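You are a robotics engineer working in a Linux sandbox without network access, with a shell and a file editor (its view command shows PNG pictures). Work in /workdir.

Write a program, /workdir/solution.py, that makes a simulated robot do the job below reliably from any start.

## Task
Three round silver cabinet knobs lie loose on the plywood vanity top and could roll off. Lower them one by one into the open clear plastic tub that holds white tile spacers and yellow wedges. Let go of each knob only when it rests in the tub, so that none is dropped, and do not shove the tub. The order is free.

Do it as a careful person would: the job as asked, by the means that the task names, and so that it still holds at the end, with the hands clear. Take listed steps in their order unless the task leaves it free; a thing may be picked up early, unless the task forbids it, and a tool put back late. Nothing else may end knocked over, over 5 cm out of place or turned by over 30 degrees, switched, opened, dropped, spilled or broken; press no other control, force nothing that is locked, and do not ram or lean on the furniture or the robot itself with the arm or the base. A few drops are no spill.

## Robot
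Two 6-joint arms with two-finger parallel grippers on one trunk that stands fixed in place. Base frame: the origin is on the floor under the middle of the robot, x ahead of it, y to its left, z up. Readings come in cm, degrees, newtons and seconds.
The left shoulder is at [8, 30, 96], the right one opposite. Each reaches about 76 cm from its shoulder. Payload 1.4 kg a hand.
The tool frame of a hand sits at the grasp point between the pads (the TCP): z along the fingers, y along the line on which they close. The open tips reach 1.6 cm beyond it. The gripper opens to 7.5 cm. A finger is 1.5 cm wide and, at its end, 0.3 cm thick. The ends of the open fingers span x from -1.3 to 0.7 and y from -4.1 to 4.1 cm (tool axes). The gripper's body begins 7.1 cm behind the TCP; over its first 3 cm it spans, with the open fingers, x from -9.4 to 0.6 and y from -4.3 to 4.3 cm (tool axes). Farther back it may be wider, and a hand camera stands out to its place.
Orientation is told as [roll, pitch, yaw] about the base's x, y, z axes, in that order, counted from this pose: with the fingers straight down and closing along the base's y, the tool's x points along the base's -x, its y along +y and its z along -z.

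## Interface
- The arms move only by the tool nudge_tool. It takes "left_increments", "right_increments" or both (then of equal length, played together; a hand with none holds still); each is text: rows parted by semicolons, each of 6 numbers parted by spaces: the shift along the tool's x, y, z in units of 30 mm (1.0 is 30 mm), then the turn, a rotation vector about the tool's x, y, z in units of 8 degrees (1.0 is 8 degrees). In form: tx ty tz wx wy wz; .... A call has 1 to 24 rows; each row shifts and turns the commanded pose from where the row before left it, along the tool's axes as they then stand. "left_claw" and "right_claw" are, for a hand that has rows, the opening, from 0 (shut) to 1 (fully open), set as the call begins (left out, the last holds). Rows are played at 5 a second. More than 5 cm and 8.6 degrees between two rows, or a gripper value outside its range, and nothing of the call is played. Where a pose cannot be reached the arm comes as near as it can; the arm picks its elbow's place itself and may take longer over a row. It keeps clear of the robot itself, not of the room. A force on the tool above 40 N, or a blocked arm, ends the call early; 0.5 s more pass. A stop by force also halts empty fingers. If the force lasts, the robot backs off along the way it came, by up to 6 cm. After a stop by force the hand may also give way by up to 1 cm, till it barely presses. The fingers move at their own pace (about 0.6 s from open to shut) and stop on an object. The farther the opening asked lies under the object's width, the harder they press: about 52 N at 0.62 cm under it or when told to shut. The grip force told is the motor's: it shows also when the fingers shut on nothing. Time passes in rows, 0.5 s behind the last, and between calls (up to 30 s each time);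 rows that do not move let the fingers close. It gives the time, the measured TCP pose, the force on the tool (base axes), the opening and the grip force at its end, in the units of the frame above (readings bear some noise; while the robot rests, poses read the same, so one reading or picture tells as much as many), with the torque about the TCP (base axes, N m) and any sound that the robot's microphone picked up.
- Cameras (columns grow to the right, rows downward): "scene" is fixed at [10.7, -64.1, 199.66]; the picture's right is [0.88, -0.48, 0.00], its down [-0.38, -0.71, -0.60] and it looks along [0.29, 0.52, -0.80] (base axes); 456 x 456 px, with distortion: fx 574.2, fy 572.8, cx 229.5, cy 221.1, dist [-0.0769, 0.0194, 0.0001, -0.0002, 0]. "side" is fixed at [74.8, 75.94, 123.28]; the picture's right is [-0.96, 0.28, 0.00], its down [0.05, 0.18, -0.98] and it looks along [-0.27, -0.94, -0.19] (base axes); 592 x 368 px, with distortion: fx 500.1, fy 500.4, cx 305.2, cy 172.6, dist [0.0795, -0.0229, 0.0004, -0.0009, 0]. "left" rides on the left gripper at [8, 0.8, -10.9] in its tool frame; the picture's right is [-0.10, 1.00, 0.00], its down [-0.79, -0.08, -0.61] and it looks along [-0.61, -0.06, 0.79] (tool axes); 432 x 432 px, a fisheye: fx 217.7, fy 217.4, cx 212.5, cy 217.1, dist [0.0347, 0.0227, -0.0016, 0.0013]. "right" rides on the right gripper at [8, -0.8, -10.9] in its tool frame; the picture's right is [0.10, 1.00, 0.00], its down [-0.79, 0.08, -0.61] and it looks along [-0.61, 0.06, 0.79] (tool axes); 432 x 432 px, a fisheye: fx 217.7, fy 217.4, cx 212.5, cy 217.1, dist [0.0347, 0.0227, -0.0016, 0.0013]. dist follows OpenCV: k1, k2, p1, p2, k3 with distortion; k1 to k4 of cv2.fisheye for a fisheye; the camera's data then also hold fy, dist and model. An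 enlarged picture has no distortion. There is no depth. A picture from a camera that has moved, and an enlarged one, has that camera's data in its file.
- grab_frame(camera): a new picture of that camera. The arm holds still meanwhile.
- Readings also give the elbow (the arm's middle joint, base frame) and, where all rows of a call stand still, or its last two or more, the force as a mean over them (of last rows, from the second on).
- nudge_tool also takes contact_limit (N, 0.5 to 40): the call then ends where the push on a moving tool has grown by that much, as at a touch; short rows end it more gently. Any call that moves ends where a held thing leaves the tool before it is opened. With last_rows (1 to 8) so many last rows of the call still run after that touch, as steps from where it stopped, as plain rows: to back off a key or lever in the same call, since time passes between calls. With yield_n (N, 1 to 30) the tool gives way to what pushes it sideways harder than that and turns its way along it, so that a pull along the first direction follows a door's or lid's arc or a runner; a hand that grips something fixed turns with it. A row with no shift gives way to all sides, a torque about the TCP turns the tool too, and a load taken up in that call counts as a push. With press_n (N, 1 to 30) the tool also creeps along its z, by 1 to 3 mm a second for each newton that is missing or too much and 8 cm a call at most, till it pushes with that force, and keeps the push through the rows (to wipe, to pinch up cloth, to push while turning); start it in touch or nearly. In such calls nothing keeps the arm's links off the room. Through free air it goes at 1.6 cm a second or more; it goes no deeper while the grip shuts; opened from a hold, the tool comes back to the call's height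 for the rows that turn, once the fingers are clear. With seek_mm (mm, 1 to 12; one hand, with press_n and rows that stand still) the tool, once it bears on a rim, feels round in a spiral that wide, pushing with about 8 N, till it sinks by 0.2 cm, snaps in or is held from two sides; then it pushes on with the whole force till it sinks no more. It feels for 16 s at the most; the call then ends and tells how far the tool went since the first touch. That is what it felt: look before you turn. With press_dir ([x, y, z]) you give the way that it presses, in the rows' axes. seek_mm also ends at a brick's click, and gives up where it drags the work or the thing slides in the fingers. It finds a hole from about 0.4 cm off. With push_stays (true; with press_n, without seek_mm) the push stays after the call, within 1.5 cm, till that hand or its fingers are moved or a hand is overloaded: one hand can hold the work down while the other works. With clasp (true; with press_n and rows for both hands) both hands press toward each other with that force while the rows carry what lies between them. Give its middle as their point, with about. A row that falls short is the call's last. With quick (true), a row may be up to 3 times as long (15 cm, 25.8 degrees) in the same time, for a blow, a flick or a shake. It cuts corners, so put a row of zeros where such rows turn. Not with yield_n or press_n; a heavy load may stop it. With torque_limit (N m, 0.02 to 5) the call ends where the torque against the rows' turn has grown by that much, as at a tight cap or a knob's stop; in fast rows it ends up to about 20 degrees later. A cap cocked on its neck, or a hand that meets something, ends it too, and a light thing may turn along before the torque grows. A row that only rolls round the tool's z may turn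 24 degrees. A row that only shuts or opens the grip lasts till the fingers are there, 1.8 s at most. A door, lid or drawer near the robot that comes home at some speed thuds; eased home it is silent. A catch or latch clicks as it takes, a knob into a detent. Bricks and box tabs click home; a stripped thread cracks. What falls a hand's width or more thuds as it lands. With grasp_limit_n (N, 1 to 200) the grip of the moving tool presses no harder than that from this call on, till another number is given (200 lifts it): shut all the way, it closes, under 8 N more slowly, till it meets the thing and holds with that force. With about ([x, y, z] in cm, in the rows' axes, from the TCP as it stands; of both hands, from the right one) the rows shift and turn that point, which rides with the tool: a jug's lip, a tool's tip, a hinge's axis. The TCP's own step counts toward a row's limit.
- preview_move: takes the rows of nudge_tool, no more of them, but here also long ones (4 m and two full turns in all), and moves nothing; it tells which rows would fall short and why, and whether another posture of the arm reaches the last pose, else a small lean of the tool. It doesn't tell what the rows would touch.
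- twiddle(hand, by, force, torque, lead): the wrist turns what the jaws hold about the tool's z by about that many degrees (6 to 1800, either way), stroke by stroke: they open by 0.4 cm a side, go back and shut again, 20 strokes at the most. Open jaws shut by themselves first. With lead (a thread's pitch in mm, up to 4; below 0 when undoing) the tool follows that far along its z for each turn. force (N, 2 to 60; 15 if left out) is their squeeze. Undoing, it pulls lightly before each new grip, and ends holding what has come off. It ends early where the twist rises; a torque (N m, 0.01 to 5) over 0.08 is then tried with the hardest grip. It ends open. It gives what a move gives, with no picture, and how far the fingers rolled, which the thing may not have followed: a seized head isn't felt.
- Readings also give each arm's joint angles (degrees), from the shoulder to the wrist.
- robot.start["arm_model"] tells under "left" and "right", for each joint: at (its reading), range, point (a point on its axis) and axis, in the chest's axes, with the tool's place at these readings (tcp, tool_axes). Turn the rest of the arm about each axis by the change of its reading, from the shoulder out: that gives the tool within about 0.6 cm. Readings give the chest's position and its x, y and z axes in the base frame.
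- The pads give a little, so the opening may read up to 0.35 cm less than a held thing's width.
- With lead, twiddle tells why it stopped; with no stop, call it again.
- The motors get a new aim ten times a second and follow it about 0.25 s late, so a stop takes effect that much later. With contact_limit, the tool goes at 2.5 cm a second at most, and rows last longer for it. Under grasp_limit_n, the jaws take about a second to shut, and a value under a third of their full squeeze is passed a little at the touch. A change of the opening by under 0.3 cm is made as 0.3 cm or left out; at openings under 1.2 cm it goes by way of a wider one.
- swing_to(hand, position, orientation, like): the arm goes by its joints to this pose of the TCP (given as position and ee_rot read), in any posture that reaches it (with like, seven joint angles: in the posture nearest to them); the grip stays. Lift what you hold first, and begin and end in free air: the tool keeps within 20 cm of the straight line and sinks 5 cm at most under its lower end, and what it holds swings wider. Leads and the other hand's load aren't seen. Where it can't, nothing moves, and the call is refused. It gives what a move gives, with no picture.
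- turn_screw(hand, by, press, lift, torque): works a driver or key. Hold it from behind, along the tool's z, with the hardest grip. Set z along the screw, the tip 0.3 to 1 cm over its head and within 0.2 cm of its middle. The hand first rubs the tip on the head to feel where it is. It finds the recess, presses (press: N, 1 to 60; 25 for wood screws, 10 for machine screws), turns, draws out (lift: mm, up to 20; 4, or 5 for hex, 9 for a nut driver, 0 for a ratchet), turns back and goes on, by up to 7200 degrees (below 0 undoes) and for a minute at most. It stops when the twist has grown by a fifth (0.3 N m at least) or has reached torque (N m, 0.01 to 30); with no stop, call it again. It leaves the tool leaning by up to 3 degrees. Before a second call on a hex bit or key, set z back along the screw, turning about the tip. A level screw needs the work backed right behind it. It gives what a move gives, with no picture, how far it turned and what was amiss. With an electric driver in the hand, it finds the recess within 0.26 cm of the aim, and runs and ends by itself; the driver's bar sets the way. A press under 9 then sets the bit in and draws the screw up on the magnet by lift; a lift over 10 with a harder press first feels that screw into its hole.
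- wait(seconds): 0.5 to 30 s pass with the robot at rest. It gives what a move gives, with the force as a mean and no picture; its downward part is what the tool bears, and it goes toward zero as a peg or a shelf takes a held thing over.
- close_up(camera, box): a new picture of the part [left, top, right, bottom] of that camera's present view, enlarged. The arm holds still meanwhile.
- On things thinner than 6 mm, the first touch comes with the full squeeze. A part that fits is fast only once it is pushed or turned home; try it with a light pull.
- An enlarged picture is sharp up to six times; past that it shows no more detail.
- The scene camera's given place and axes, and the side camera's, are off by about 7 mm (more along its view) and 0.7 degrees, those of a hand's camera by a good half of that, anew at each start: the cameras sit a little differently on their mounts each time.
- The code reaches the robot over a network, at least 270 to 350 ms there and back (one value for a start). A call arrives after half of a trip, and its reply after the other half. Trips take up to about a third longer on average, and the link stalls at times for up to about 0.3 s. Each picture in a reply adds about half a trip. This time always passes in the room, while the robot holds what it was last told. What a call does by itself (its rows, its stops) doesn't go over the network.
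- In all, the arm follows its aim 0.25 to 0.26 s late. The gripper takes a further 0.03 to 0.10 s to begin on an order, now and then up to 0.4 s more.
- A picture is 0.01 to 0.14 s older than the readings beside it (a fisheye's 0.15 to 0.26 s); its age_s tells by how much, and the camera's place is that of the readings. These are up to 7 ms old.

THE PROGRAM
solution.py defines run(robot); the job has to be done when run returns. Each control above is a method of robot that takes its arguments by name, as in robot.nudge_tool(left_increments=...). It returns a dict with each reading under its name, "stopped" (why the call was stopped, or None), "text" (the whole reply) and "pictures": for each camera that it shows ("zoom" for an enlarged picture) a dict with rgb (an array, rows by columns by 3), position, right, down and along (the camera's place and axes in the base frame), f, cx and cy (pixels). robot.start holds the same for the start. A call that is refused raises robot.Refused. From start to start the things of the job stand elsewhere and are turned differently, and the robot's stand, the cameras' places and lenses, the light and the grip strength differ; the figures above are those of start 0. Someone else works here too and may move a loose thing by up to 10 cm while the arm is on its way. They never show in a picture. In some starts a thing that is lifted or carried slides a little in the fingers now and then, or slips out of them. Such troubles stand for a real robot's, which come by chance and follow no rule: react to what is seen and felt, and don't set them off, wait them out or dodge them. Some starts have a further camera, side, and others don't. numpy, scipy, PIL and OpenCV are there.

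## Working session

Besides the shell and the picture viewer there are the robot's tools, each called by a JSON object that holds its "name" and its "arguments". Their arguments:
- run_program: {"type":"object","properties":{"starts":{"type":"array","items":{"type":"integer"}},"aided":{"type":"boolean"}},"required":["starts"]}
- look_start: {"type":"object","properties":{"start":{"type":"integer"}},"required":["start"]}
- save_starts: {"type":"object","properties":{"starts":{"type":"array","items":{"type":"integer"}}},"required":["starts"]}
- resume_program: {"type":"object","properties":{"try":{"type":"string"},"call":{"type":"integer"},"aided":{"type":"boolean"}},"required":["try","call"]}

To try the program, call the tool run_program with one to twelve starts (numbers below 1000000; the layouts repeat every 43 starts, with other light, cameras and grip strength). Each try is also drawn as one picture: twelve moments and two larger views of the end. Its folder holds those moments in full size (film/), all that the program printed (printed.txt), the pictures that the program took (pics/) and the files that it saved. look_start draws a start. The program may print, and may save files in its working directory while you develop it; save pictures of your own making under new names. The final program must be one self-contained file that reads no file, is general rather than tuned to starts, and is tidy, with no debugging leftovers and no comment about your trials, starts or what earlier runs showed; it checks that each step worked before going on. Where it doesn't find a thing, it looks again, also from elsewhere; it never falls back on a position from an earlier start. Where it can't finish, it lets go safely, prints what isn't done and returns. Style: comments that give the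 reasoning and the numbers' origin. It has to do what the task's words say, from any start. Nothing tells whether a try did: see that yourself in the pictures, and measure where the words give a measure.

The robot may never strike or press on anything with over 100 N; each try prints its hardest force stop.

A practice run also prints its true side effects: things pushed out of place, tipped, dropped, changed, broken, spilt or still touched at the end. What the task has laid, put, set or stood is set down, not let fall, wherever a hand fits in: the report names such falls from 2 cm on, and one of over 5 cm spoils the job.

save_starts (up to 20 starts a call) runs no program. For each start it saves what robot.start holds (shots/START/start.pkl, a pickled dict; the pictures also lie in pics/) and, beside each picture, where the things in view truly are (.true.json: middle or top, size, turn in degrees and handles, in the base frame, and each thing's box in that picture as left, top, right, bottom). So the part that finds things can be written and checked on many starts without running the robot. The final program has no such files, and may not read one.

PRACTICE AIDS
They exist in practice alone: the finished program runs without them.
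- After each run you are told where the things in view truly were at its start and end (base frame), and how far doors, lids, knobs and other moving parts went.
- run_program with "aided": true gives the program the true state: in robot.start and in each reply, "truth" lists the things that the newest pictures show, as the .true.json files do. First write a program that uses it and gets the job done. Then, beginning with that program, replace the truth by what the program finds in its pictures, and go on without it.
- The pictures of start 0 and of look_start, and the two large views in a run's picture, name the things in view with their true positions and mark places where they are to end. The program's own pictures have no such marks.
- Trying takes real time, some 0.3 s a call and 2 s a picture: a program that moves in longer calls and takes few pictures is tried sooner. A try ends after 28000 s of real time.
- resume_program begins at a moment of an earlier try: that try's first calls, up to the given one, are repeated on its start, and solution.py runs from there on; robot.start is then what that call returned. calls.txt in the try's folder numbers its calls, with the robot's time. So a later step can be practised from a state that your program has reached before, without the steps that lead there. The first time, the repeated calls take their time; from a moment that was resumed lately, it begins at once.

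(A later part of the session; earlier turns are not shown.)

```bash
cd /workdir; cat src/d_plan.py; cat src/z_dev.py; cat mk.sh; cat dev/pl.sh; cat dev/mkexp.py; cat dev/x3.py
```

```text
# ---------------------------------------------------------------------------------------- planning

PICK_OPENING = 4.6  # 0.7 cm to spare on either side of a knob's head
PICK_HOVER = 6.0  # from this high the hand camera sees a knob well, and the fingers clear it by 3.5 cm
PICK_TILT = 40  # about what it takes to reach into the tub, so that the knob lands nearly level
RELEASE_OPENING = 3.8  # no wider, to keep off the tub's walls and the other knobs
RIM_HOVER = 3.0  # a knob crosses the tub's rim so high: the stretched arm sags by up to 1.4 cm
KNOB_SPACING = 3.7  # between knobs in the tub: a head's width and a finger
ROOMY = 2.5  # more clearance than this is worth nothing more
TIGHT = 0.1  # and less than this is no way to go
STROKE = 3.0  # a pushed knob stays on the pad for so long

Plan = namedtuple("Plan", "hand hover score")
Push = namedtuple("Push", "axes way strokes score")


class Room:
    """What the hands have to keep clear of. The cloth and the mask are too low and far back to matter."""

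    def __init__(self):
        self.tub = self.box = None
        self.loose = []  # knobs on the vanity
        self.stowed = []  # knobs in the tub, in its frame

    def inside_tub(self, points):
        """How far the points lie within the rim, seen from above."""
        if self.tub is None:
            return np.full(np.shape(points)[:-1], -np.inf)
        return -rounded_rectangle(self.tub.local(points)[..., :2], TUB_HALF, TUB_CORNER)

    def clearance(self, arm, hands, shape, taken=None):
        """For each pose, the smallest gap between the arm and anything but the knob to be taken."""
        points, radii = arm.balls(hands, shape)
        height = points[..., 2] - TOP
        inside = self.inside_tub(points)
        off_wall = np.maximum(inside - TUB_DRAFT * np.maximum(TUB_HEIGHT - height, 0), -inside - TUB_LIP)
        off_box = rounded_rectangle(self.box.local(points)[..., :2], BOX_HALF, 0.5)
        gaps = np.where(radii > 0, height, np.inf)  # the fingers are meant to come down to the top
        for aside, top in ((off_wall, TUB_HEIGHT), (off_box, BOX_HEIGHT)):
            gaps = np.minimum(gaps, np.hypot(np.maximum(aside, 0), np.maximum(height - top, 0)))
        # Brushing a knob does less harm than touching the tub or the box, so 1.2 cm less will do.
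        for knob in [knob for knob in self.loose if knob is not taken] + [self.tub @ knob for knob in self.stowed]:
            gaps = np.minimum(gaps, np.linalg.norm(points - knob.place(KNOB_MIDDLE), axis=-1) - KNOB_RADIUS + 1.2)
        return np.min(gaps - radii, axis=1)


def rate_descents(arm, room, hands, lift, shape, taken=None):
    """For each pose a hover above it, and the clearance on the way down; -inf if there is none."""
    hovers = arm.linkage.raised(hands, lift)
    usable = arm.reaches(hands) & arm.reaches(hovers)
    gaps = np.where(usable, ROOMY, -np.inf)
    for share in (0, 0.3, 0.65, 1):
        usable &= gaps > TIGHT
        if usable.any():
            on_the_way = hands[usable].towards(hovers[usable], share)
            gaps[usable] = np.minimum(gaps[usable], room.clearance(arm, on_the_way, shape, taken))
    return hovers, np.where(gaps > TIGHT, gaps, -np.inf)


def grip_pose(knob, axes):
    """The hand with the knob's rim between its pads. Anywhere else the knob tapers, and slips.

    The tips go down to the vanity, or 1 cm under the rim. Seen from the side a finger ends in a
    square corner, and the rim goes to the middle of its width at that height."""
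    rim = knob.place(KNOB_RIM)
    depth = min(rim[2] - TOP, 1.0)
    fingers = axes[..., 2]
    ahead = np.clip(depth / np.tan(2 * np.arccos(-fingers[..., 2:])), -0.3, 0.3)
    return Pose(rim - depth * UP - ahead * unit(fingers * [1, 1, 0]), axes)


def plan_pick(arm, room, knob, axes=None):
    """The best way for the arm to come down on a knob; with these axes, if any are given."""
    straight = bearing(knob.at - arm.linkage.base)
    turn, tilt = combinations(np.arange(-90, 91, 7.5), np.arange(10, 56, 2.5))
    costs = 0.005 * np.abs(turn) + 0.015 * np.abs(tilt - PICK_TILT) if axes is None else 0
    hands = grip_pose(knob, aimed(straight + turn, tilt) if axes is None else axes[None])
    hovers, gaps = rate_descents(arm, room, hands, PICK_HOVER, hand_balls(PICK_OPENING), knob)
    # Closing at a slant to a lying knob's axis would spin it away.
    scores = gaps - costs - 3 * np.abs(hands.axes[:, :, 1] @ knob.axes[:, 2])
    best = scores.argmax()
    return Plan(hands[best], hovers[best], scores[best])


def plan_push(arm, taker, room, knob):
    """How the arm can slide a knob along the vanity, with the flat of a finger, to where the taker gets it."""
    side = np.sign(taker.linkage.base[1] - arm.linkage.base[1])
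    rest = copy.copy(room)
    rest.loose = [other for other in room.loose if other is not knob]
    # The front edge is not seen, but the box stands back from it, so its middle marks safe ground.
    nearest = min(knob.at[0] - 1, room.box.at[0] - 2)
    best = Push(None, None, 0, -np.inf)
    for heading in range(-45, 46, 15):
        way = side * turned("Z", heading)[:, 1]
        axes = aimed(heading, np.arange(15, 51, 5))
        gaps = np.full(len(axes), ROOMY)
        for strokes in range(7):
            pushed = knob.moved(strokes * STROKE * way)
            _, here = rate_descents(arm, rest, grip_pose(pushed, axes), PICK_HOVER, hand_balls(PICK_OPENING + 1))
            gaps = np.minimum(gaps, here)
            if pushed.at[0] < nearest or gaps.max() < best.score or np.isinf(gaps.max()):
                break
            # The knob may stop a centimetre short.
            score = min(gaps.max(), plan_pick(taker, rest, pushed.moved(-way)).score) - 0.1 * strokes
            if strokes and score > best.score:
                best = Push(axes[gaps.argmax()], way, strokes, score)
    return best


def support_height(spots):
    """How high a knob comes to rest at spots in the tub's frame: on the highest point under its face."""
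    under = turned("Z", np.arange(0, 360, 30)) @ [KNOB_PROFILE[0, 0], 0, 0]
    return fill_height(spots[..., None, :] + under).max(axis=-1)


# Spots on the wedges where a knob may be set down, in the tub's frame.
SPOTS = np.stack(combinations(np.arange(-3.75, 3.8, 0.75), np.arange(-4.8, 4.9, 0.8), [0.0]), axis=-1)
SPOTS[:, 2] = support_height(SPOTS)


def plan_drops(arm, room, held, spots):
    """For each of the spots, the best way to set down a knob that is held so."""
    turn, tilt = combinations(np.arange(-50, 51, 10), np.arange(25, 68, 3))
    axes = aimed(bearing(room.tub.at - arm.linkage.base) + turn, tilt)
    knobs = Pose(np.zeros((len(axes), 3)), axes) @ held
    undersides = np.c_[knobs.place(KNOB_MIDDLE)[:, :2], lowest_point(knobs)]
    places = room.tub.place(spots)[:, None] - undersides
    hands = Pose(places.reshape(-1, 3), np.tile(axes, (len(spots), 1, 1)))
    lift = np.repeat(TUB_HEIGHT + RIM_HOVER - spots[:, 2], len(axes))
    hovers, gaps = rate_descents(arm, room, hands, lift, hand_balls(RELEASE_OPENING, held))
    # A knob that lands on an edge sinks flat when it is let go: the less of that, the better.
    slant = np.abs(np.degrees(np.arccos(np.clip(knobs.axes[:, 2, 2, None], -1, 1))) - KNOB_SLANTS).min(axis=1)
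    # The hand's place in the tub is known to about 0.4 cm, so the first 0.7 cm of clearance count double.
    gaps = np.minimum(gaps, 2 * gaps - 0.7)
    scores = gaps.reshape(len(spots), -1) - 0.003 * np.abs(turn) - 0.015 * slant
    # The wedges lie loose, and tip under a knob near their ends.
    along, across = np.abs(spots[:, :1]), spots[:, 1:2]
    scores -= 0.2 * np.maximum(along - 2.25, 0)
    # Neighbours slope opposite ways. A knob on the step between two of them tilts and pries them apart.
    scores -= 0.2 * along * (np.abs(across - np.array(WEDGES)[:, 1]).min(axis=1, keepdims=True) > 0.5)
    for knob in room.stowed:
        scores -= crowding(spots, knob.place(KNOB_MIDDLE))[:, None]
    best = np.arange(len(spots)) * len(axes) + scores.argmax(axis=1)
    return Plan(hands[best], hovers[best], scores.max(axis=1))


def crowding(one, other):
    return 1.5 * np.maximum(KNOB_SPACING - np.linalg.norm((one - other)[..., :2], axis=-1), 0)


def allot(ratings):
    """One of the SPOTS for each knob, given how each rates them, such that the worst off does best."""
    choices = combinations(*[np.argsort(-rating)[:60] for rating in ratings])
    scores = np.array([np.maximum(rating[spots], -9) for rating, spots in zip(ratings, choices)])
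    worth = scores.min(axis=0) + 0.3 * scores.mean(axis=0)
    for one, other in itertools.combinations(choices, 2):
        worth -= crowding(SPOTS[one], SPOTS[other])
    return [spots[worth.argmax()] for spots in choices]


def plan_route(arm, room, goal):
    """Straight legs from the hand to the goal, by way of the gate or of poses above and behind the two."""
    start, shape = arm.hand, hand_balls(arm.width, arm.held)
    ends = Pose.stack([start, goal])
    lift, back, end = combinations([0, 2, 5, 9, 15], [0, 5, 10, 16, 22], [0, 1])
    outward = unit((ends.at - arm.linkage.base) * [1, 1, 0])
    lift = lift + ends.at[:, 2].max() - ends.at[end, 2]
    behind = ends[end].moved(np.outer(lift, UP) - back[:, None] * outward[end])
    vias = Pose.stack([arm.gate, *behind, *arm.linkage.raised(ends[end], lift)[back == 0]])
    usable = arm.reaches(vias) & (room.clearance(arm, vias, shape) > 1)
    if arm.held is not None:  # a knob is not carried out over the floor
        usable &= vias.at[:, 0] > ends.at[:, 0].min() - 1
    nodes = Pose.stack([start, goal, *vias[usable]])
    wanted = 1.5 + max(arm.doubt, ARM_DOUBT)
    least = min(0.3, room.clearance(arm, ends, shape).min() - 0.1)

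    def surcharge(one, other):
        leg = nodes[one].line_to(nodes[other], 1.0, 4)
        gaps = room.clearance(arm, leg, shape)
        if gaps.min() < least or not arm.reaches(leg, -0.2)[1:].all():
            return np.inf
        return 2 * np.sum(np.maximum(wanted - gaps, 0) ** 2)

    # Legs are costed by length and turn first, and for clearance only once the best route uses them.
    costs = 3 + np.linalg.norm(nodes.at[:, None] - nodes.at, axis=-1) + 0.1 * nodes[:, None].angle_to(nodes)
    checked = set()
    while True:
        totals, following = dijkstra(costs, indices=1, return_predecessors=True)
        if not np.isfinite(totals[0]):
            raise Setback(f"the {arm.name} arm has no clear way")
        route = [0]
        while route[-1] != 1:
            route.append(following[route[-1]])
        fresh = set(zip(route, route[1:])) - checked
        if not fresh:
            return nodes[route[1:]]
        for one, other in fresh:
            costs[other, one] += surcharge(one, other)
        checked |= fresh


import pickle as _pickle, traceback as _tb, time as _time, builtins as _bi
np.set_printoptions(precision=2, suppress=True, linewidth=200)
_LOG = []
_TXT = open("notes.txt", "w")
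def _say(*a): _bi.print(*a, file=_TXT, flush=True)
def print(*a): _say(">>", *a); _bi.print(*a)
def _fmt(a):
    if isinstance(a, Pose):
        z = a.axes[:, 2]
        if z[2] > 0.9: return "<%s yaw%.0f ax%s>" % (a.at, bearing(a.axes[:, 0]), np.degrees(z[:2]).round(1))
        return "<%s h%.0f t%.1f>" % (a.at, bearing(z), math.degrees(math.acos(np.clip(-z[2], -1, 1))))
    if isinstance(a, (float, np.floating)): return "%.2f" % a
    return str(a)
def note(*args):
    _LOG.append(("note", args[0], [(a.at.copy(), a.axes.copy()) if isinstance(a, Pose) else a for a in args[1:]]))
    _say("   ", *map(_fmt, args))
class _Spy:
    def __init__(self, robot):
        self._r, self.start, self.Refused, self.n = robot, robot.start, robot.Refused, 0
        _LOG.append(("start", {}, robot.start))
    def __getattr__(self, name):
        def call(**kw):
            r = getattr(self._r, name)(**kw); self.n += 1
            _LOG.append((name, kw, r))
            if r.get("pictures") and "truth" in r:
                _say("#%d" % self.n, kw.get("camera"), [(t["name"][:3], t["centre"], t.get("tilt") if "knob" in t["name"] else t.get("yaw")) for t in r["truth"] if "knob" in t["name"] or "tub" in t["name"]])
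            elif r.get("pictures"): _say("#%d" % self.n, kw.get("camera"))
            odd = [l for l in r["text"].split("\n") if not l.startswith(("left_", "right_", "chest", "clock", "left joints allow", "right joints allow")) and l.strip()]
            if name == "nudge_tool" and (odd or r.get("stopped")): _say("#%d" % self.n, "TEXT", r.get("clock"), r.get("stopped"), odd)
            return r
        return call
_run = run
def run(robot):
    try: _run(_Spy(robot))
    except Exception: print("CRASH", _tb.format_exc())
    finally: _pickle.dump(_LOG, open("log.pkl", "wb"))
#!/bin/sh
cd /workdir/src
if [ "$1" = final ]; then cat [a-e]_*.py | grep -v '^ *note('; else cat [a-e]_*.py z_dev.py; fi > ../solution.py
python -m pyflakes ../solution.py 2>/dev/null; python -c "import ast;ast.parse(open('/workdir/solution.py').read())"; wc -l ../solution.py
#!/bin/sh
# compact log: truth only when it changes; no candidates unless asked
python - "$@" <<'P'
import sys,re,glob
d=sorted(glob.glob('/workdir/runs/*'+sys.argv[1]))[-1]; skip=sys.argv[2].split(',') if len(sys.argv)>2 else ['candidate','option']
last=set(); n=''
for l in open(d+'/notes.txt'):
    l=l.rstrip()
    m=re.match(r'#(\d+) (scene|left|right|None)(.*)',l)
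    if m:
        n=m.group(1); items=re.findall(r"\('(...)', \[(.*?)\], (.*?)\)",m.group(3)); new=[i for i in items if i not in last]
        last|=set(items)
        if new: print('  TRUE',' '.join('%s[%s]%s'%i for i in new))
        continue
    if 'TEXT' in l and ' None ["' in l and 'out of reach' not in l and 'sound' not in l and l.count('"')<=2 and "joints allow" in l and l.rstrip().endswith(']"]'): continue
    w=l.split()
    if w and w[0] in skip: continue
    print(n,re.sub(r' +',' ',l)[:210])
P
"""mkexp.py RUN CALL expfile: build a solution.py that resumes at CALL with the job state of a replay (dev only)"""
from replay import *
import base64,glob
run,upto,exp=sys.argv[1],int(sys.argv[2]),sys.argv[3]
state={}
def patch(m,job,r):
    def snap():
        P=lambda p:None if p is None else (p.at.tolist(),p.axes.tolist())
        if 'room' in state: return
        state['room']=dict(tub=P(job.room.tub),box=P(job.room.box),loose=[P(k) for k in job.room.loose],stowed=[P(k) for k in job.room.stowed])
        state['arms']=[dict(reading=P(a.reading),command=P(last[a.name]),mount=P(a.mount),held=P(a.held),offset=a.offset.tolist(),twist=a.twist.tolist(),doubt=a.doubt,width=a.width) for a in job.arms]
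    last={a.name:a.command for a in job.arms}
    for arm in job.arms:
        def wrap(arm=arm,play=arm.play):
            def f(rows,**o):
                try: play(rows,**o)
                except Stop: snap(); raise
                except Exception: last[arm.name]=arm.command; raise
                last[arm.name]=arm.command
            return f
        arm.play=wrap()
    for c in job.arms+[job.scene]:
        for nm in ('look','close_up'):
            def wrap(g=getattr(c,nm)):
                def f(*a):
                    try: return g(*a)
                    except Stop: snap(); raise
                return f
            setattr(c,nm,wrap())
m,job,r=replay(run,upto,patch=patch)
start=dict(r.start); start.pop('truth',None); start['pictures']={k:{**v,'rgb':np.zeros_like(v['rgb'])} for k,v in start['pictures'].items()}
import zlib
blob=base64.b64encode(zlib.compress(pickle.dumps((start,state)))).decode()
src=''.join(open(f).read() for f in sorted(glob.glob('/workdir/src/[a-e]_*.py')))
src+='''
def restore(robot):
    import pickle,base64,zlib
    start,state=pickle.loads(zlib.decompress(base64.b64decode("%s")))
    robot.start=start; job=Job(robot); P=lambda p:None if p is None else Pose(*p); R=state['room']
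    job.room.tub,job.room.box=P(R['tub']),P(R['box']); job.room.loose=[P(k) for k in R['loose']]; job.room.stowed=[P(k) for k in R['stowed']]
    for a,s in zip(job.arms,state['arms']):
        a.reading,a.command,a.mount,a.held=[P(s[k]) for k in ('reading','command','mount','held')]
        a.offset,a.twist,a.doubt,a.width=np.array(s['offset']),np.array(s['twist']),s['doubt'],s['width']
    return job
'''%blob
src+=open(exp).read()+open('/workdir/src/z_dev.py').read()
open('/workdir/solution.py','w').write(src); print(len(blob),state['room'].keys())

def nod(arm, dz):
    L=arm.linkage; c=arm.command
    hinge=L.solve(Pose.stack([c]))[2][0,0]
    ahead=unit((c.place(L.wrist)-L.base)*[1,1,0])
    arm.drive(c.turned_about(hinge,spun(np.cross(UP,ahead)*dz/((c.at-hinge)@ahead))),0.5)
def tell(arm,tag):
    r=[e for e in _LOG if e[0] in('nudge_tool','wait')][-1][2]
    note(tag,'hand',arm.hand.at,'lead',arm.lead,'gap %.2f'%(lowest_point(arm.hand@arm.held)-TOP-2.9 if arm.held else 0),np.array(r[arm.name+'_joint angles'])[[1,3,4]],np.array(r[arm.name+'_force']))
def wedges(job):
    job.scene.close_up(job.room.tub.at+2*UP,10); r=_LOG[-1][2]
    note('   W',[(t['centre'],t.get('tilt')) for t in r['truth'] if 'wedge' in t['name'] or ('knob' in t['name'] and t['centre'][2]>91)])
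def run(robot):
    job=restore(robot); arm=job.arms[0]
    note('lengths',arm.linkage.lengths,arm.linkage.wrist,arm.linkage.solve(Pose.stack([arm.command]))[1])
    for k in range(5): arm.play(np.zeros((1,6))); tell(arm,'zero')
    for d in [-0.2]*5: nod(arm,d); tell(arm,'nod%+.1f'%d)
    for k in range(8): arm.shift(-0.3*UP); tell(arm,'sink')
    for k in range(14):
        nod(arm,0.15); tell(arm,'nod')
        if k>5 and k%2: wedges(job)
    arm.open(RELEASE_OPENING); tell(arm,'open'); wedges(job)
    job.get_clear(arm); wedges(job)
```

```bash
cd /workdir; cat src/b_vision.py
```

```text
# ---------------------------------------------------------------------------------------- pictures


class View:
    """A camera at a pose, with the picture that it took there."""

    def __init__(self, picture, pose=None):
        self.picture = picture
        self.rgb = np.asarray(picture["rgb"], np.float32)
        self.size = np.array(self.rgb.shape[1::-1])
        axes = np.transpose([picture[name] for name in ("right", "down", "along")])
        self.pose = pose or Pose(picture["position"], Rotation.from_matrix(axes).as_matrix())
        self.focal = np.array([picture["f"], picture.get("fy", picture["f"])])
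        self.centre = np.array([picture["cx"], picture["cy"]])
        self.fisheye = picture.get("model") == "fisheye"
        # Only the radial terms count: the tangential ones move no pixel by a tenth of its width.
        dist = picture.get("dist")
        self.dist = [0] * 4 if dist is None else list(dist[:4]) if self.fisheye else [dist[0], dist[1], dist[4], 0]

    def stretch(self, radius):
        return np.polyval(self.dist[::-1] + [1], np.minimum(radius, 1.5) ** 2)

    def project(self, points):
        c = self.pose.local(points)
        aside = np.hypot(c[..., 0], c[..., 1]) + 1e-9
        radius = np.arctan2(aside, c[..., 2]) if self.fisheye else aside / np.maximum(c[..., 2], 1e-3)
        return self.centre + self.focal * c[..., :2] * (radius * self.stretch(radius) / aside)[..., None]

    def rays(self, pixels):
        d = (pixels - self.centre) / self.focal
        seen = radius = np.linalg.norm(d, axis=-1) + 1e-9
        for _ in range(8):
            radius = seen / self.stretch(radius)
        angle = radius if self.fisheye else np.arctan(radius)
        ray = np.concatenate([d * (np.sin(angle) / seen)[..., None], np.cos(angle)[..., None]], axis=-1)
        return ray @ self.pose.axes.T

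    def shows(self, pixels):
        inside = np.all((pixels > 2) & (pixels < self.size - 3), axis=-1)
        if self.fisheye:  # its corners are black
            inside &= np.linalg.norm(pixels - self.centre, axis=-1) < 1.12 * self.focal[0]
        return inside

    def scale(self, point):
        """Pixels per cm at that point."""
        across = 0.5 * unit(np.cross(point - self.pose.at, self.pose.axes[:, 1]))
        return float(np.linalg.norm(self.project(point + across) - self.project(point - across)))

    def tints(self):
        """Redness, warmth and light. As logarithms of ratios the first two ignore shade and exposure."""
        r, g, b = np.moveaxis(np.log(cv2.GaussianBlur(self.rgb, (0, 0), 0.6) + 10), -1, 0)
        return r - g, g - b, g

    def yellow(self):
        # Before scaling: wood -0.15, white 0, the cloth 0.4, wedges 1.1 and about 0.5 where they shine.
        redness, warmth, _ = self.tints()
        return np.clip((warmth - 1.5 * redness - 0.1) / 0.9, 0, 1) * np.clip((redness + 0.1) / 0.1, 0, 1)

    def green(self):
        # The lid has a redness of -0.1 to -0.35 and a warmth of 0.4; blue things have less warmth.
        redness, warmth, _ = self.tints()
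        return np.clip(np.minimum(0.02 - redness, warmth - 0.05) / 0.15, 0, 1)

    def from_above(self, image, level):
        """The image laid out on a level over the work area, and which of its cells are in view."""
        pixels = self.project(np.dstack([GRID, np.full(GRID.shape[:2], level)]))
        seen = self.shows(pixels)
        return sample(image, np.where(seen[..., None], pixels, -5)), seen


CELL = 0.25
GRID = np.stack(np.meshgrid(*[np.arange(low, high, CELL) for low, high in WORK_AREA], indexing="ij"), axis=-1)


def sample(image, pixels):
    maps = pixels.astype(np.float32).reshape(-1, pixels.shape[-2], 2)
    return cv2.remap(image, maps, None, cv2.INTER_LINEAR).reshape(pixels.shape[:-1] + image.shape[2:])


def contrast(plan, stencil, turn=0.0):
    """For each cell: the plan's mean over a stencil's inside, less its mean over the surround."""
    span = np.arange(-9, 9.01, CELL)
    xy = np.stack(np.meshgrid(span, span, indexing="ij"), axis=-1) @ turned("Z", turn)[:2, :2]
    inside, around = stencil(xy)
    kernel = inside / inside.sum() - around / around.sum()
    return cv2.filter2D(plan, -1, kernel, borderType=cv2.BORDER_CONSTANT)


def best_match(plan, stencil):
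    """Where, and turned how, a stencil that is alike after half a turn fits best; and how well."""
    turns = np.arange(0, 180, 5)
    scores = np.array([contrast(plan, stencil, turn) for turn in turns])
    k, i, j = np.unravel_index(scores.argmax(), scores.shape)
    return Pose.standing(*GRID[i, j], turns[k]), scores.max()


class Edges:
    """How sharply an image changes across a given direction, softly limited to 0..1.

    With one channel the image has to fall in that direction; with more, any change counts."""

    def __init__(self, image, blur, weak):
        image = cv2.GaussianBlur(np.atleast_3d(image), (0, 0), blur)
        self.slopes = [np.atleast_3d(cv2.Sobel(image, -1, *order, scale=blur / 8)) for order in ((1, 0), (0, 1))]
        self.weak = weak

    def across(self, pixels, normals):
        """The change across the direction, and the change along the edge."""
        gx, gy = (sample(slope, pixels) for slope in self.slopes)
        nx, ny = normals[..., :1].astype(np.float32), normals[..., 1:].astype(np.float32)
        across, along = gx * nx + gy * ny, gx * ny - gy * nx
        if across.shape[-1] == 1:
            return np.maximum(-across[..., 0], 0), np.abs(along[..., 0])
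        return np.linalg.norm(across, axis=-1), np.linalg.norm(along, axis=-1)


class Shape:
    """A rigid thing that is found by laying its outline on a picture's edges."""

    middle = np.zeros(3)
    weak = 1.0  # an edge of this slope counts half

    def __init__(self, view):
        self.view = view
        self.image = self.feature()

    def feature(self):
        """The image in which the thing has edges."""
        raise NotImplementedError

    def outline(self, eye):
        """Edge points seen from that eye and their tangents, in own coordinates."""
        raise NotImplementedError

    def drawn(self, pose):
        """The outline's points in the room and in the picture, and its normals in the picture."""
        points, tangents = self.outline(pose.local(self.view.pose.at))
        pixels = self.view.project(pose.place(points))
        along = unit(self.view.project(pose.place(points + 0.02 * tangents)) - pixels)
        return pose.place(points), pixels, np.c_[-along[:, 1], along[:, 0]]

    def agreement(self, edges, pixels, normals):
        """0 to 1 for each point of an outline: whether it lies on an edge that runs its way."""
        across, along = edges.across(pixels, normals)
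        return np.maximum(across - along, 0) / (across + self.weak)

    def score(self, pose):
        """The agreement in the outline's weakest directions; a straight edge or a corner lacks some."""
        _, pixels, normals = self.drawn(pose)
        edges = Edges(self.image, max(1.0, 0.05 * self.view.scale(pose.place(self.middle))), self.weak)
        sectors = (np.degrees(np.arctan2(normals[:, 1], normals[:, 0])) // 30 % 6).astype(int)
        sums = np.bincount(sectors, self.agreement(edges, pixels, normals), 6)
        return float(np.sort(sums / np.maximum(np.bincount(sectors, minlength=6), 1))[:3].mean())

    def search(self, poses, reach, ranges=(1.0,)):
        """The best of the poses after sliding each across the view by up to reach, at several ranges."""
        eye = self.view.pose.at
        scale = self.view.scale(poses[0].place(self.middle))
        edges = Edges(self.image, max(1.0, 0.06 * scale), self.weak)
        steps = np.arange(-reach * scale, reach * scale, max(1.0, 0.07 * scale))
        shifts = np.stack(combinations(steps, steps), axis=-1)
        best_score, best = -1.0, None
        for pose in poses:
            for share in ranges:
                middle = eye + share * (pose.place(self.middle) - eye)
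                trial = pose.moved(middle - pose.place(self.middle))
                _, pixels, normals = self.drawn(trial)
                scores = self.agreement(edges, pixels + shifts[:, None], normals).mean(axis=1)
                if scores.max() > best_score:
                    ray = self.view.rays(self.view.project(middle) + shifts[scores.argmax()])
                    best_score, best = scores.max(), trial.moved(eye + ray * np.linalg.norm(middle - eye) - middle)
        return best

    def fit(self, pose, reaches, shift, tilt, turn):
        """Refine the pose on edges that lie within ever shorter reach of the outline.

        shift, tilt and turn say how far the given pose may be off. Also gives the share of the
        outline in view that ends on an edge."""
        scale = self.view.scale(pose.place(self.middle))
        # Neighbouring points share their errors, so each counts as if it were 0.15 cm off.
        prior = np.diag((0.15 * scale / np.r_[[shift] * 3, np.radians([tilt, tilt, turn])]) ** 2)
        total = np.zeros(6)
        for reach in reaches:
            span = max(1.5, reach * scale)
            edges = Edges(self.image, max(0.8, 0.025 * scale, 0.15 * span), self.weak)
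            points, pixels, normals = self.drawn(pose)
            steps = np.linspace(-span, span, 25)
            slope, _ = edges.across(pixels[:, None] + steps[:, None] * normals[:, None], normals[:, None])
            peak = np.argmax(slope * np.exp(-((steps / span) ** 2)), axis=1)
            crest = (np.abs(steps - steps[peak, None]) <= max(1.0, span / 11)) * slope**4 + 1e-15
            offsets = crest @ steps / crest.sum(axis=1)
            strength = slope[np.arange(len(peak)), peak]
            strength = strength / (strength + self.weak) * self.view.shows(pixels)

            middle = pose.place(self.middle)
            motions = list(np.eye(3)) + [np.cross(axis, points - middle) for axis in pose.axes.T]
            jacobian = np.transpose([dot(self.view.project(points + m / 1e3) - pixels, normals) * 1e3 for m in motions])
            step = np.zeros(6)
            for tolerance in (0.5, 0.5, 0.25, 0.25, 0.25):
                weights = strength / (1 + ((offsets - jacobian @ step) / max(0.5, tolerance * span)) ** 2)
                weighted = jacobian.T * weights
                step = np.linalg.solve(weighted @ jacobian + prior, weighted @ offsets - prior @ total)
            total += step
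            pose = pose.turned_about(middle, spun(pose.axes @ step[3:])).moved(step[:3])
        on_edge = np.abs(offsets - jacobian @ step) < max(0.8, 0.5 * span)
        return pose, float(np.mean(strength * on_edge) / max(self.view.shows(pixels).mean(), 0.6))


class KnobShape(Shape):
    middle = KNOB_MIDDLE
    weak = 2.0

    def feature(self):
        # The metal mirrors its surroundings, so neither the colour nor the sign of an edge is known.
        return cv2.cvtColor(self.view.rgb / 255, cv2.COLOR_RGB2Lab) * np.float32([1, 1.5, 1.5])

    def outline(self, eye):
        sight = unit(eye - self.middle)
        profile = np.vstack([(0, 0), KNOB_PROFILE, (0, KNOB_PROFILE[-1, 1])])
        facets = np.diff(profile, axis=0)
        facing = math.atan2(sight[1], sight[0])
        points, tangents = [], []
        for k, (radius, height) in enumerate(KNOB_PROFILE):
            angle = facing + 0.05 + np.linspace(-np.pi, np.pi, int(20 * radius) + 8, endpoint=False)
            out = np.c_[np.cos(angle), np.sin(angle), 0 * angle]
            below, above = (dz * out @ sight - dr * sight[2] > 0 for dr, dz in facets[k : k + 2])
            # Rings 2 and 4 are soft bends, which show only as part of the silhouette.
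            shown = below ^ above if k in (2, 4) else below | above
            points.append(radius * out[shown] + height * UP)
            tangents.append(np.cross(UP, out[shown]))
        for start, (dr, dz) in zip(KNOB_PROFILE[1:-1], facets[2:-1]):
            cosine = dr * sight[2] / (dz * math.hypot(*sight[:2]) + 1e-9)
            if abs(cosine) < 0.95:
                count = int(math.hypot(dr, dz) / 0.18)
                radius, height = (start + np.outer((np.arange(count) + 0.5) / count, (dr, dz))).T
                for angle in facing + np.array([1, -1]) * math.acos(cosine):
                    out = np.array([math.cos(angle), math.sin(angle), 0])
                    points.append(np.outer(radius, out) + np.outer(height, UP))
                    tangents.append(np.tile(unit(dr * out + dz * UP), (count, 1)))
        points, tangents = np.vstack(points), np.vstack(tangents)
        ray = points[:, None] + np.arange(0.1, 3.5, 0.1)[:, None] * sight
        solid = np.interp(ray[..., 2], KNOB_PROFILE[:, 1], KNOB_PROFILE[:, 0], left=0, right=0)
        clear = np.all(np.hypot(ray[..., 0], ray[..., 1]) > solid - 0.02, axis=1)
        return points[clear], tangents[clear]


class FingerShape(Shape):
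    """The last 2 cm of the wide open fingers, in the hand's frame."""

    middle = np.array([-0.7, 0.0, -1.0])
    weak = 0.15

    def feature(self):
        return -np.log(self.view.rgb.max(axis=2) + 12)

    def outline(self, eye):
        lines = [((-1.12, 0, 0), (-2.5, 0, -1.55), 10), ((0.16, 0.57, -2), (0, 0.3, 0), 10), ((0, 0.23, 0), (0, 0.12, 0), 6)]
        points, tangents = [], []
        for side in (1, -1):
            for start, end, count in lines:
                start, end = ((np.array(p) + [0, WIDEST / 2, 0]) * [1, side, 1] for p in (start, end))
                points.append(start + np.outer((np.arange(count) + 0.5) / count, end - start))
                tangents.append(np.tile(side * unit(end - start), (count, 1)))
        return np.vstack(points), np.vstack(tangents)


def wedge_poses():
    return [Pose([x, y, SPACER_TOP], turned("Z", turn)) for x, y, turn in WEDGES]


def wedge_thickness(x):
    return np.interp(x, [-WEDGE_HALF[0], WEDGE_HALF[0]], WEDGE_ENDS)


def fill_height(points):
    """The height of the tub's contents under the points, all in the tub's frame."""
    height = np.full(points.shape[:-1], SPACER_TOP)
    for wedge in wedge_poses():
        local = wedge.local(points)
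        height += np.all(np.abs(local[..., :2]) < WEDGE_HALF, axis=-1) * wedge_thickness(local[..., 0])
    return height


class TubShape(Shape):
    """The clear tub hardly shows, so it is found by the silhouette of the yellow wedges in it."""

    middle = np.array([0.0, 0.0, SPACER_TOP + 0.7])
    weak = 0.06

    def __init__(self, view, knobs):
        super().__init__(view)
        self.knobs = knobs  # in the tub's frame; they hide some of the outline

    def feature(self):
        return self.view.yellow()

    @staticmethod
    def stencil(xy):
        block = rounded_rectangle(xy, np.array([4.5, 5.75]), 0)
        stripes = np.abs((xy[..., 1] + 1.2) % 2.4 - 1.2) < WEDGE_HALF[1]
        return (block < 0) & stripes, ((block > 0.4) & (block < 2.2)) | ((block < 0) & ~stripes)

    @staticmethod
    def covered(eye, points):
        """Whether the rays from the eye through the points meet a wedge."""
        slope = (WEDGE_ENDS[1] - WEDGE_ENDS[0]) / (2 * WEDGE_HALF[0])
        faces = np.array([(1, 0, 0), (-1, 0, 0), (0, 1, 0), (0, -1, 0), (0, 0, -1), (-slope, 0, 1)])
        levels = np.r_[np.repeat(WEDGE_HALF, 2), 0, np.mean(WEDGE_ENDS)]
        hit = np.zeros(len(points), bool)
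        for wedge in wedge_poses():
            closing = (points - eye) @ wedge.axes @ faces.T + 1e-12
            crossing = (levels - faces @ wedge.local(eye)) / closing
            hit |= np.where(closing < 0, crossing, 0).max(axis=1) < np.where(closing > 0, crossing, np.inf).min(axis=1)
        return hit

    def outline(self, eye):
        top = np.array([(-1, -1), (1, -1), (1, 1), (-1, 1)]) * WEDGE_HALF
        corners = np.r_[np.c_[top, np.zeros(4)], np.c_[top, wedge_thickness(top[:, 0])]]
        pairs = [pair for k in range(4) for pair in ((k, (k + 1) % 4), (4 + k, 4 + (k + 1) % 4), (k, 4 + k))]
        points, tangents = [], []
        for wedge in wedge_poses():
            for start, end in wedge.place(corners)[np.array(pairs)]:
                # The short ends alone fix the place along the wedges, so they get more points per cm.
                count = min(14, int(np.linalg.norm(end - start) / 0.3))
                points.append(start + np.outer((np.arange(count) + 0.5) / max(count, 1), end - start))
                tangents.append(np.tile(unit(end - start), (count, 1)))
        points, tangents = np.vstack(points), np.vstack(tangents)
        aside = unit(np.cross(points - eye, tangents))
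        left, right = (self.covered(eye, points + s * 0.03 * aside) for s in (1, -1))
        # Gaps under 0.2 cm wide blur away.
        outward = np.where(right, 1, -1)[:, None]
        keep = (left ^ right) & ~self.covered(eye, points + 0.2 * outward * aside)
        for knob in self.knobs:
            keep &= np.linalg.norm(np.cross(knob.place(KNOB_MIDDLE) - eye, unit(points - eye)), axis=1) > KNOB_RADIUS
        return points[keep], (outward * tangents)[keep]


def stands(thing):
    return thing.axes[2, 2] > 0.5


def resting(seen):
    """The nearest pose in which a thing rests on the vanity: upright, or a knob that has toppled."""
    if stands(seen):
        return Pose.standing(*seen.at[:2], bearing(seen.axes[:, 0]))
    slant = min(KNOB_SLANTS[1:], key=lambda slant: abs(math.cos(math.radians(slant)) - seen.axes[2, 2]))
    return toppled(seen, bearing(seen.axes[:, 2]), slant)


def toppled(knob, heading, slant):
    """The knob turned about its middle, and set on the vanity."""
    axes = turned("ZY", heading, slant)
    knob = Pose(knob.place(KNOB_MIDDLE) - axes @ KNOB_MIDDLE, axes)
    return knob.moved(UP * (TOP - lowest_point(knob)))


def lowest_point(knobs):
    """The height of the lowest point of knobs in any attitude."""
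    upright = knobs.axes[..., 2, 2, None]
    rings = KNOB_PROFILE[:, 1] * upright - KNOB_PROFILE[:, 0] * np.sqrt(np.maximum(1 - upright**2, 0))
    return knobs.at[..., 2] + rings.min(axis=-1)


def on_vanity(view, seen, middle):
    """A far thing's range is better told by the vanity's height than by its size in the picture."""
    ray = seen.place(middle) - view.pose.at
    return resting(seen.moved(ray * (resting(seen).place(middle) - seen.place(middle))[2] / ray[2]))


def match_knob(view, guesses, reach, ranges=(1.0,)):
    """The knob within reach of one of the guesses in a close-up, and the quality of the match."""
    shape = KnobShape(view)
    fits = []
    # The search is coarse in range, so a guess that is already good may end better without it.
    for start in (shape.search(guesses, reach, ranges), guesses[0]):
        knob, _ = shape.fit(start, (0.3, 0.2, 0.12, 0.08, 0.08), shift=1, tilt=6, turn=0.01)
        fits.append((knob, shape.score(knob)))
    return max(fits, key=lambda fit: fit[1])


def attitudes(knob):
    """A knob at the same place on the vanity, in all the ways that it can rest."""
    on_face, on_side, on_stem = KNOB_SLANTS
    ways = [(0, on_face), (0, on_stem)] + [(heading, on_side) for heading in range(0, 360, 20)]
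    return [toppled(knob, *way) for way in ways]


def match_tub(view, guesses, knobs, tilt):
    """The tub, with these knobs in it, near one of the guesses; and the quality of the match."""
    shape = TubShape(view, knobs)
    fits = [shape.fit(pose, (1.2, 0.8, 0.5, 0.3, 0.2, 0.15), shift=2, tilt=tilt, turn=10) for pose in guesses]
    fits.append(shape.fit(guesses[0], (0.4, 0.3, 0.2, 0.15), shift=2, tilt=tilt, turn=10))
    return max(fits, key=lambda fit: fit[1])


def guess_tub(view, known):
    """The tub roughly, by its block of wedges, in each quarter turn that is near the one known."""
    plan, _ = view.from_above(view.yellow(), TOP + TubShape.middle[2])
    tub, score = best_match(plan, TubShape.stencil)
    if score < 0.2:  # the wedges score 0.3 to 0.75, the yellow cloth up to 0.13
        return []
    turns = [tub @ Pose(np.zeros(3), turned("Z", turn)) for turn in (0, 90, 180, 270)]
    return [tub for tub in turns if known is None or tub.angle_to(known) <= 91]


def tub_stayed(view, tub):
    """Whether wedges show within the tub's rim and none outside it, however they are shifted or hidden."""
    plan, _ = view.from_above(view.yellow(), TOP + TubShape.middle[2])
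    beyond = rounded_rectangle((GRID - tub.at[:2]) @ tub.axes[:2, :2], TUB_HALF, TUB_CORNER)
    area = (plan > 0.6) * CELL**2
    note("stayed", area[beyond < 0].sum(), area[(beyond > 0) & (beyond < 10)].sum())
    # They cover 85 square cm, and a move by 2.5 cm puts about 4 of them beyond the rim.
    return area[beyond < 0].sum() > 3 and area[(beyond > 0) & (beyond < 10)].sum() < 1.5


def find_box(view):
    """The screw box, by the green frame of its lid."""

    def stencil(xy):
        d = rounded_rectangle(xy, BOX_HALF, 0)
        return (d < 0) & (d > -0.9), ((d > 1) & (d < 2.5)) | ((d < -1.8) & (d > -3))

    plan, _ = view.from_above(view.green(), TOP + BOX_HEIGHT - 0.3)
    return best_match(plan, stencil)


def knob_candidates(view):
    """Places where a knob-sized blob differs from the wood around it, likeliest first."""

    def stencil(xy):
        r = np.linalg.norm(xy, axis=-1)
        return r < 1.4, (r > 2.3) & (r < 3.3)

    plan, seen = view.from_above(np.dstack(view.tints()), TOP + KNOB_MIDDLE[2])
    redness, warmth, light = np.moveaxis(plan, -1, 0)
    wood = np.float32((redness > 0.2) & (warmth > 0.15) & (warmth < 0.7) & (light > 4.3))
    nearby = cv2.GaussianBlur(wood, (0, 0), 3 / CELL)
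    ground = cv2.GaussianBlur(plan * wood[..., None], (0, 0), 3 / CELL) / (nearby[..., None] + 1e-6)
    # The metal is about 0.2 less tinted than the wood, or darker.
    odd = np.clip(np.linalg.norm(np.maximum(ground - plan, 0) / np.float32([0.2, 0.2, 0.8]), axis=-1), 0, 1)
    # Its highlights tell a knob from the corner of a big, evenly dark or white thing.
    window = (int(2 / CELL),) * 2
    sparkle = np.sqrt(np.maximum(cv2.blur(light**2, window) - cv2.blur(light, window) ** 2, 0))
    score = contrast(odd, stencil) * np.clip(sparkle / 0.35, 0.3, 1) * (nearby > 0.2) * seen
    peaks = (score == maximum_filter(score, int(3 / CELL))) & (score > 0.2)
    return [Pose.standing(x, y) for x, y in GRID[peaks][np.argsort(-score[peaks])]]
```

```bash
cd /workdir; dev/pl.sh 018_start5 candidate,option,via,learnt,sight,lower,task | cut -c1-200 | head -120
```

```text
  TRUE cab[41.7, 18.3, 90.8]0 cle[61.0, 1.3, 93.5]163.0 cab[47.6, -1.6, 90.8]0 cab[45.5, 24.5, 90.8]0
1  mount left True [ 0.42 0.08 -0.49]
5  mount right True [-0.94 0.54 0.63]
10  box <[ 49.5 -13.75 89.6 ] yaw95 ax[0. 0.]> 0.62
11  tub scene <[62.48 2.66 89.6 ] yaw163 ax[0. 0.]> 0.65
24  ways <[46.69 26.44 89.6 ] yaw0 ax[0. 0.]> [('left', None, 1.97), ('right', None, -inf)]
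24  ways <[42.79 20.02 89.6 ] yaw-0 ax[ 0. -0.]> [('left', None, 1.97), ('right', None, 0.66)]
24  ways <[44.9 1.02 89.6 ] yaw0 ax[0. 0.]> [('left', None, 1.97), ('right', None, 0.66)]
24  pick left <[46.62 26.45 89.6 ] h-5 t40.0> 2.50
30  pick left <[47.52 26. 89.6 ] h-6 t40.0> 2.50
42  rim [-0.21 0.05 -0.16] [ 0.01 -0.05 0.14] [-0.35 0.06 -0.72]
42  shut 2.91
42  shut 2.87
  TRUE cab[45.2, 24.5, 92.0]2
46  held [-0.18 -0.01 -0.22] 0.03 0.34 2.87
46  ways <[42.79 20.02 89.6 ] yaw-0 ax[ 0. -0.]> [('left', None, 1.9), ('right', None, 0.93)]
46  ways <[44.9 1.02 89.6 ] yaw0 ax[0. 0.]> [('left', None, 1.9), ('right', None, 0.93)]
46  drop [-0.75 -0.8 3.02] <[63.51 3.19 92.87] h-16 t46.0> <[ 63.42 3.24 100.65] h-17 t53.1> 1.41
  TRUE cab[52.8, 3.7, 102.2]12
50  tub sight <[64.03 2.45 88.99] yaw158 ax[ 0.9 -2.3]> 0.46 <[62.48 2.66 89.6 ] yaw163 ax[0. 0.]> <[ 55.78 5.52 100.93] h-17 t53.0> 1.50
51  held [-0.11 0. -0.29] 0.35 0.28 2.87
51  drop [-0.75 -0. 2.8 ] <[63.41 2.25 92.79] h-26 t52.0> <[ 63.32 2.3 100.79] h-26 t59.4> 0.71
  TRUE cab[61.1, -0.2, 102.3]18
54  tub sight <[62.99 3.61 89.59] yaw158 ax[-0.7 0.1]> 0.42 <[62.48 2.66 89.6 ] yaw158 ax[0. 0.]> <[ 62.98 2.19 101.49] h-26 t59.6> 1.00
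54  drop [-0.75 -0. 2.8 ] <[63.41 2.26 92.79] h-26 t52.0> <[ 63.32 2.3 100.79] h-26 t59.4> 0.69
  TRUE cab[62.0, 1.0, 98.7]15
57  tub sight <[62.16 2.62 89.73] yaw158 ax[0.6 0.3]> 0.48 <[62.48 2.66 89.6 ] yaw158 ax[0. 0.]> <[63.3 2.31 98.02] h-26 t56.5> 0.00
  TRUE cab[61.9, 0.9, 96.7]13
59  tub sight <[62.42 2.68 89.68] yaw157 ax[0.6 0.5]> 0.42 <[62.48 2.66 89.6 ] yaw158 ax[0. 0.]> <[63.46 2.21 95.91] h-26 t54.8> 0.00
60  held [-0.17 -0.01 -0.21] 0.47 0.30 2.87
60  stalled [63.76 2.08 92.83] [-0.26 0.25 -1.47] 0.02
  TRUE cab[62.8, 0.8, 93.3]7
73  stowed <[63.77 2.06 92.71] yaw-20 ax[-11.2 4.9]> <[64.04 2.07 92.18] yaw0 ax[ 4.2 -2.4]> 0.46
74  look 0
80  box <[ 49.5 -13.75 89.6 ] yaw95 ax[0. 0.]> 0.62
81  tub scene <[62.5 2.66 89.6 ] yaw164 ax[0. 0.]> 0.39
81  stayed 65.75 0.00
91  ways <[42.79 20.01 89.6 ] yaw-0 ax[ 0. -0.]> [('left', None, -0.0), ('right', None, 0.21), ('left', 1, -0.0), ('right', 1, -0.38)]
91  ways <[44.9 1.02 89.6 ] yaw0 ax[0. 0.]> [('left', None, -0.0), ('right', None, 0.21), ('left', 1, -0.08), ('right', 1, -0.21)]
91  pick right <[42.75 19.96 89.6 ] h54 t40.0> 2.50
  TRUE cab[48.6, 19.9, 90.9]0
95 >> Setback: the knob is not where it was.
100  box <[ 49.5 -13.75 89.6 ] yaw95 ax[0. 0.]> 0.62
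101  tub scene <[62.5 2.67 89.6 ] yaw164 ax[0. 0.]> 0.38
101  stayed 65.50 0.00
111  ways <[49.91 21.76 89.6 ] yaw-0 ax[ 0. -0.]> [('left', None, -0.0), ('right', None, 0.09), ('left', 1, -0.01), ('right', 1, -0.38)]
111  ways <[44.9 1.02 89.6 ] yaw0 ax[0. 0.]> [('left', None, -0.0), ('right', None, 0.21), ('left', 1, -0.08), ('right', 1, -0.21)]
111  pick right <[44.84 0.98 89.6 ] h39 t40.0> 2.50
116  pick right <[49.34 -1.52 89.6 ] h3 t40.0> 1.76
119  pick right <[50.22 -1.32 89.6 ] h3 t40.0> 1.87
127  rim [-0.08 0.15 -0.19] [ 0.14 -0.14 0.21] [-0.17 -0.01 -0.75]
127  shut 2.89
127  shut 2.86
  TRUE cab[47.5, -1.8, 91.9]1
132  held [-0.1 0.03 -0.21] 0.45 0.35 2.86
132  ways <[49.91 21.76 89.6 ] yaw-0 ax[ 0. -0.]> [('left', None, -0.0), ('right', None, 0.06), ('left', 2, 0.26), ('right', 1, -0.38)]
132  drop [ 0. -3.2 2.94] <[63.87 5.81 93.09] h60 t55.0> <[ 63.76 5.75 100.95] h58 t60.8> 0.58
132 >> Setback: the right arm has no clear way.
  TRUE cab[47.5, -1.7, 95.3]4
  TRUE cab[47.5, -1.7, 95.2]4
137  tub scene <[62.5 2.66 89.6 ] yaw164 ax[0. 0.]> 0.37
137  stayed 59.06 0.00
137  ways <[49.91 21.76 89.6 ] yaw-0 ax[ 0. -0.]> [('left', None, -0.0), ('right', None, 0.06), ('left', 2, 0.26), ('right', 1, -0.38)]
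137  drop [ 2.25 -0. 3.18] <[60.48 3.76 93.33] h80 t55.0> <[ 60.35 3.7 100.95] h76 t59.0> -0.32
  TRUE cab[57.7, 2.3, 102.1]21
143  tub sight <[63.09 2.76 89.25] yaw163 ax[ 1.7 -0.9]> 0.46 <[62.48 2.66 89.6 ] yaw157 ax[0. 0.]> <[ 60.74 3.81 101.23] h76 t59.6> 2.50
144  held [-0.09 0.03 -0.2 ] 0.45 0.36 2.86
144  drop [ 2.25 -0. 3.18] <[60.41 3.56 93.4 ] h80 t58.0> <[ 60.27 3.51 101.02] h77 t62.0> -0.92
  TRUE cab[57.8, 2.4, 101.4]22
147  tub sight <[62.71 2.51 89.59] yaw164 ax[-0. -0.7]> 0.41 <[62.48 2.66 89.6 ] yaw163 ax[0. 0.]> <[ 59.99 3.81 100.88] h77 t61.2> 0.07
147  drop [ 2.25 -0. 3.18] <[60.4 3.55 93.4 ] h80 t58.0> <[ 60.26 3.5 101.02] h77 t62.0> -0.92
  TRUE cab[58.5, 1.9, 98.8]21
150  tub sight <[62.5 2.74 89.63] yaw164 ax[1.5 0.2]> 0.35 <[62.48 2.66 89.6 ] yaw164 ax[0. 0.]> <[60.41 3.58 98.25] h78 t60.2> 0.00
  TRUE cab[58.6, 2.0, 96.4]20
152  tub sight <[62.65 2.81 89.76] yaw163 ax[0.9 0.1]> 0.37 <[62.48 2.66 89.6 ] yaw164 ax[0. 0.]> <[60.43 3.62 95.85] h78 t60.0> 0.00
153  held [-0.06 0.02 -0.23] 0.19 0.34 2.85
153  stalled [60.48 3.69 93.57] [-0.26 -0.28 -1.6 ] 0.11
  TRUE cab[59.2, 2.3, 93.8]7 cab[62.7, 0.8, 93.3]7
167  stowed <[60.47 3.66 93.36] yaw78 ax[ -5.7 -19.1]> <[60.24 3.39 92.65] yaw0 ax[ 6.6 -2.1]> 0.51
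168  look 0
176  box <[ 49.5 -13.75 89.6 ] yaw95 ax[0. 0.]> 0.62
177  tub scene <[62.45 2.67 89.6 ] yaw163 ax[0. 0.]> 0.39
177  stayed 52.94 0.00
178  ways <[49.91 21.76 89.6 ] yaw-0 ax[ 0. -0.]> [('left', None, -0.11), ('right', None, -0.99), ('left', 2, -1.02), ('right', 0, -inf)]
178  pick left <[49.84 21.77 89.6 ] h-11 t40.0> 2.50
182  pick left <[49.86 21.76 89.6 ] h-11 t40.0> 2.50
196  rim [-0.17 0.03 -0.2 ] [ 0.07 -0.04 0.14] [-0.76 0.31 -0.87]
196  shut 2.95
196  shut 2.90
  TRUE cab[48.1, 20.2, 92.1]1
201  held [-0.16 -0.02 -0.21] 0.12 0.36 2.89
201  drop [-1.5 4. 3.02] <[62.9 -1.72 93.02] h-46 t52.0> <[ 62.8 -1.67 100.8 ] h-44 t58.7> 0.06
  TRUE cab[54.7, 2.4, 102.2]17
205  tub sight <[63.02 2.21 89.14] yaw157 ax[ 1.1 -0.5]> 0.34 <[62.48 2.66 89.6 ] yaw163 ax[0. 0.]> <[ 57.05 3.91 101.04] h-44 t58.6> 1.50
206  held [-0.11 -0. -0.28] 0.40 0.37 2.89
206  drop [-1.5 4. 3.02] <[62.53 -1.82 93.08] h-46 t55.0> <[ 62.42 -1.77 100.86] h-44 t61.7> -0.15
  TRUE cab[60.5, -3.7, 102.6]20
  TRUE cab[60.4, -3.6, 102.2]20
210  tub sight <[63.3 3.34 89.71] yaw157 ax[-0.4 0.2]> 0.34 <[62.48 2.66 89.6 ] yaw157 ax[0. 0.]> <[ 62.33 -1.59 101.47] h-44 t62.1> 0.87
210  drop [-1.5 4. 3.02] <[62.48 -1.82 93.08] h-46 t55.0> <[ 62.37 -1.76 100.86] h-44 t61.7> -0.12
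  TRUE cab[61.0, -3.3, 98.8]17
214  tub sight <[62.5 2.85 89.64] yaw157 ax[0.1 0.1]> 0.28 <[62.48 2.66 89.6 ] yaw157 ax[0. 0.]> <[62.27 -1.84 98.08] h-45 t59.1> 0.00
  TRUE cab[61.3, -3.1, 97.0]15
216  tub sight <[62.38 2.78 89.67] yaw157 ax[0.3 0.6]> 0.29 <[62.48 2.66 89.6 ] yaw157 ax[0. 0.]> <[62.47 -1.79 96.2 ] h-45 t57.5> 0.00
  TRUE cab[61.3, -3.1, 96.9]15
217  held [-0.09 -0.01 -0.29] 0.07 0.37 2.89
217  stalled [63.64 -2.39 92.85] [-1.13 0.75 -2.93] -0.28
  TRUE cab[62.3, -3.9, 93.6]15 cab[59.3, 2.3, 93.8]7 cab[63.1, 1.0, 93.3]7
237  stowed <[63.57 -2.33 92.7 ] yaw-35 ax[-11.5 10.4]> <[65.19 -2.12 93.84] h161 t69.3> 0.23
238  look 0
  TRUE cab[61.9, -3.7, 93.6]15 cle[60.6, 1.6, 93.5]162.0 cab[59.1, 2.5, 93.8]7 cab[62.9, 1.2, 93.3]7
242  box <[ 49.5 -13.75 89.6 ] yaw95 ax[0. 0.]> 0.62
243  tub scene <[62.87 2.98 89.6 ] yaw170 ax[0. 0.]> 0.27
243  stayed 43.38 0.00
244 >> 3 of 3 knobs were set down in the tub.
```

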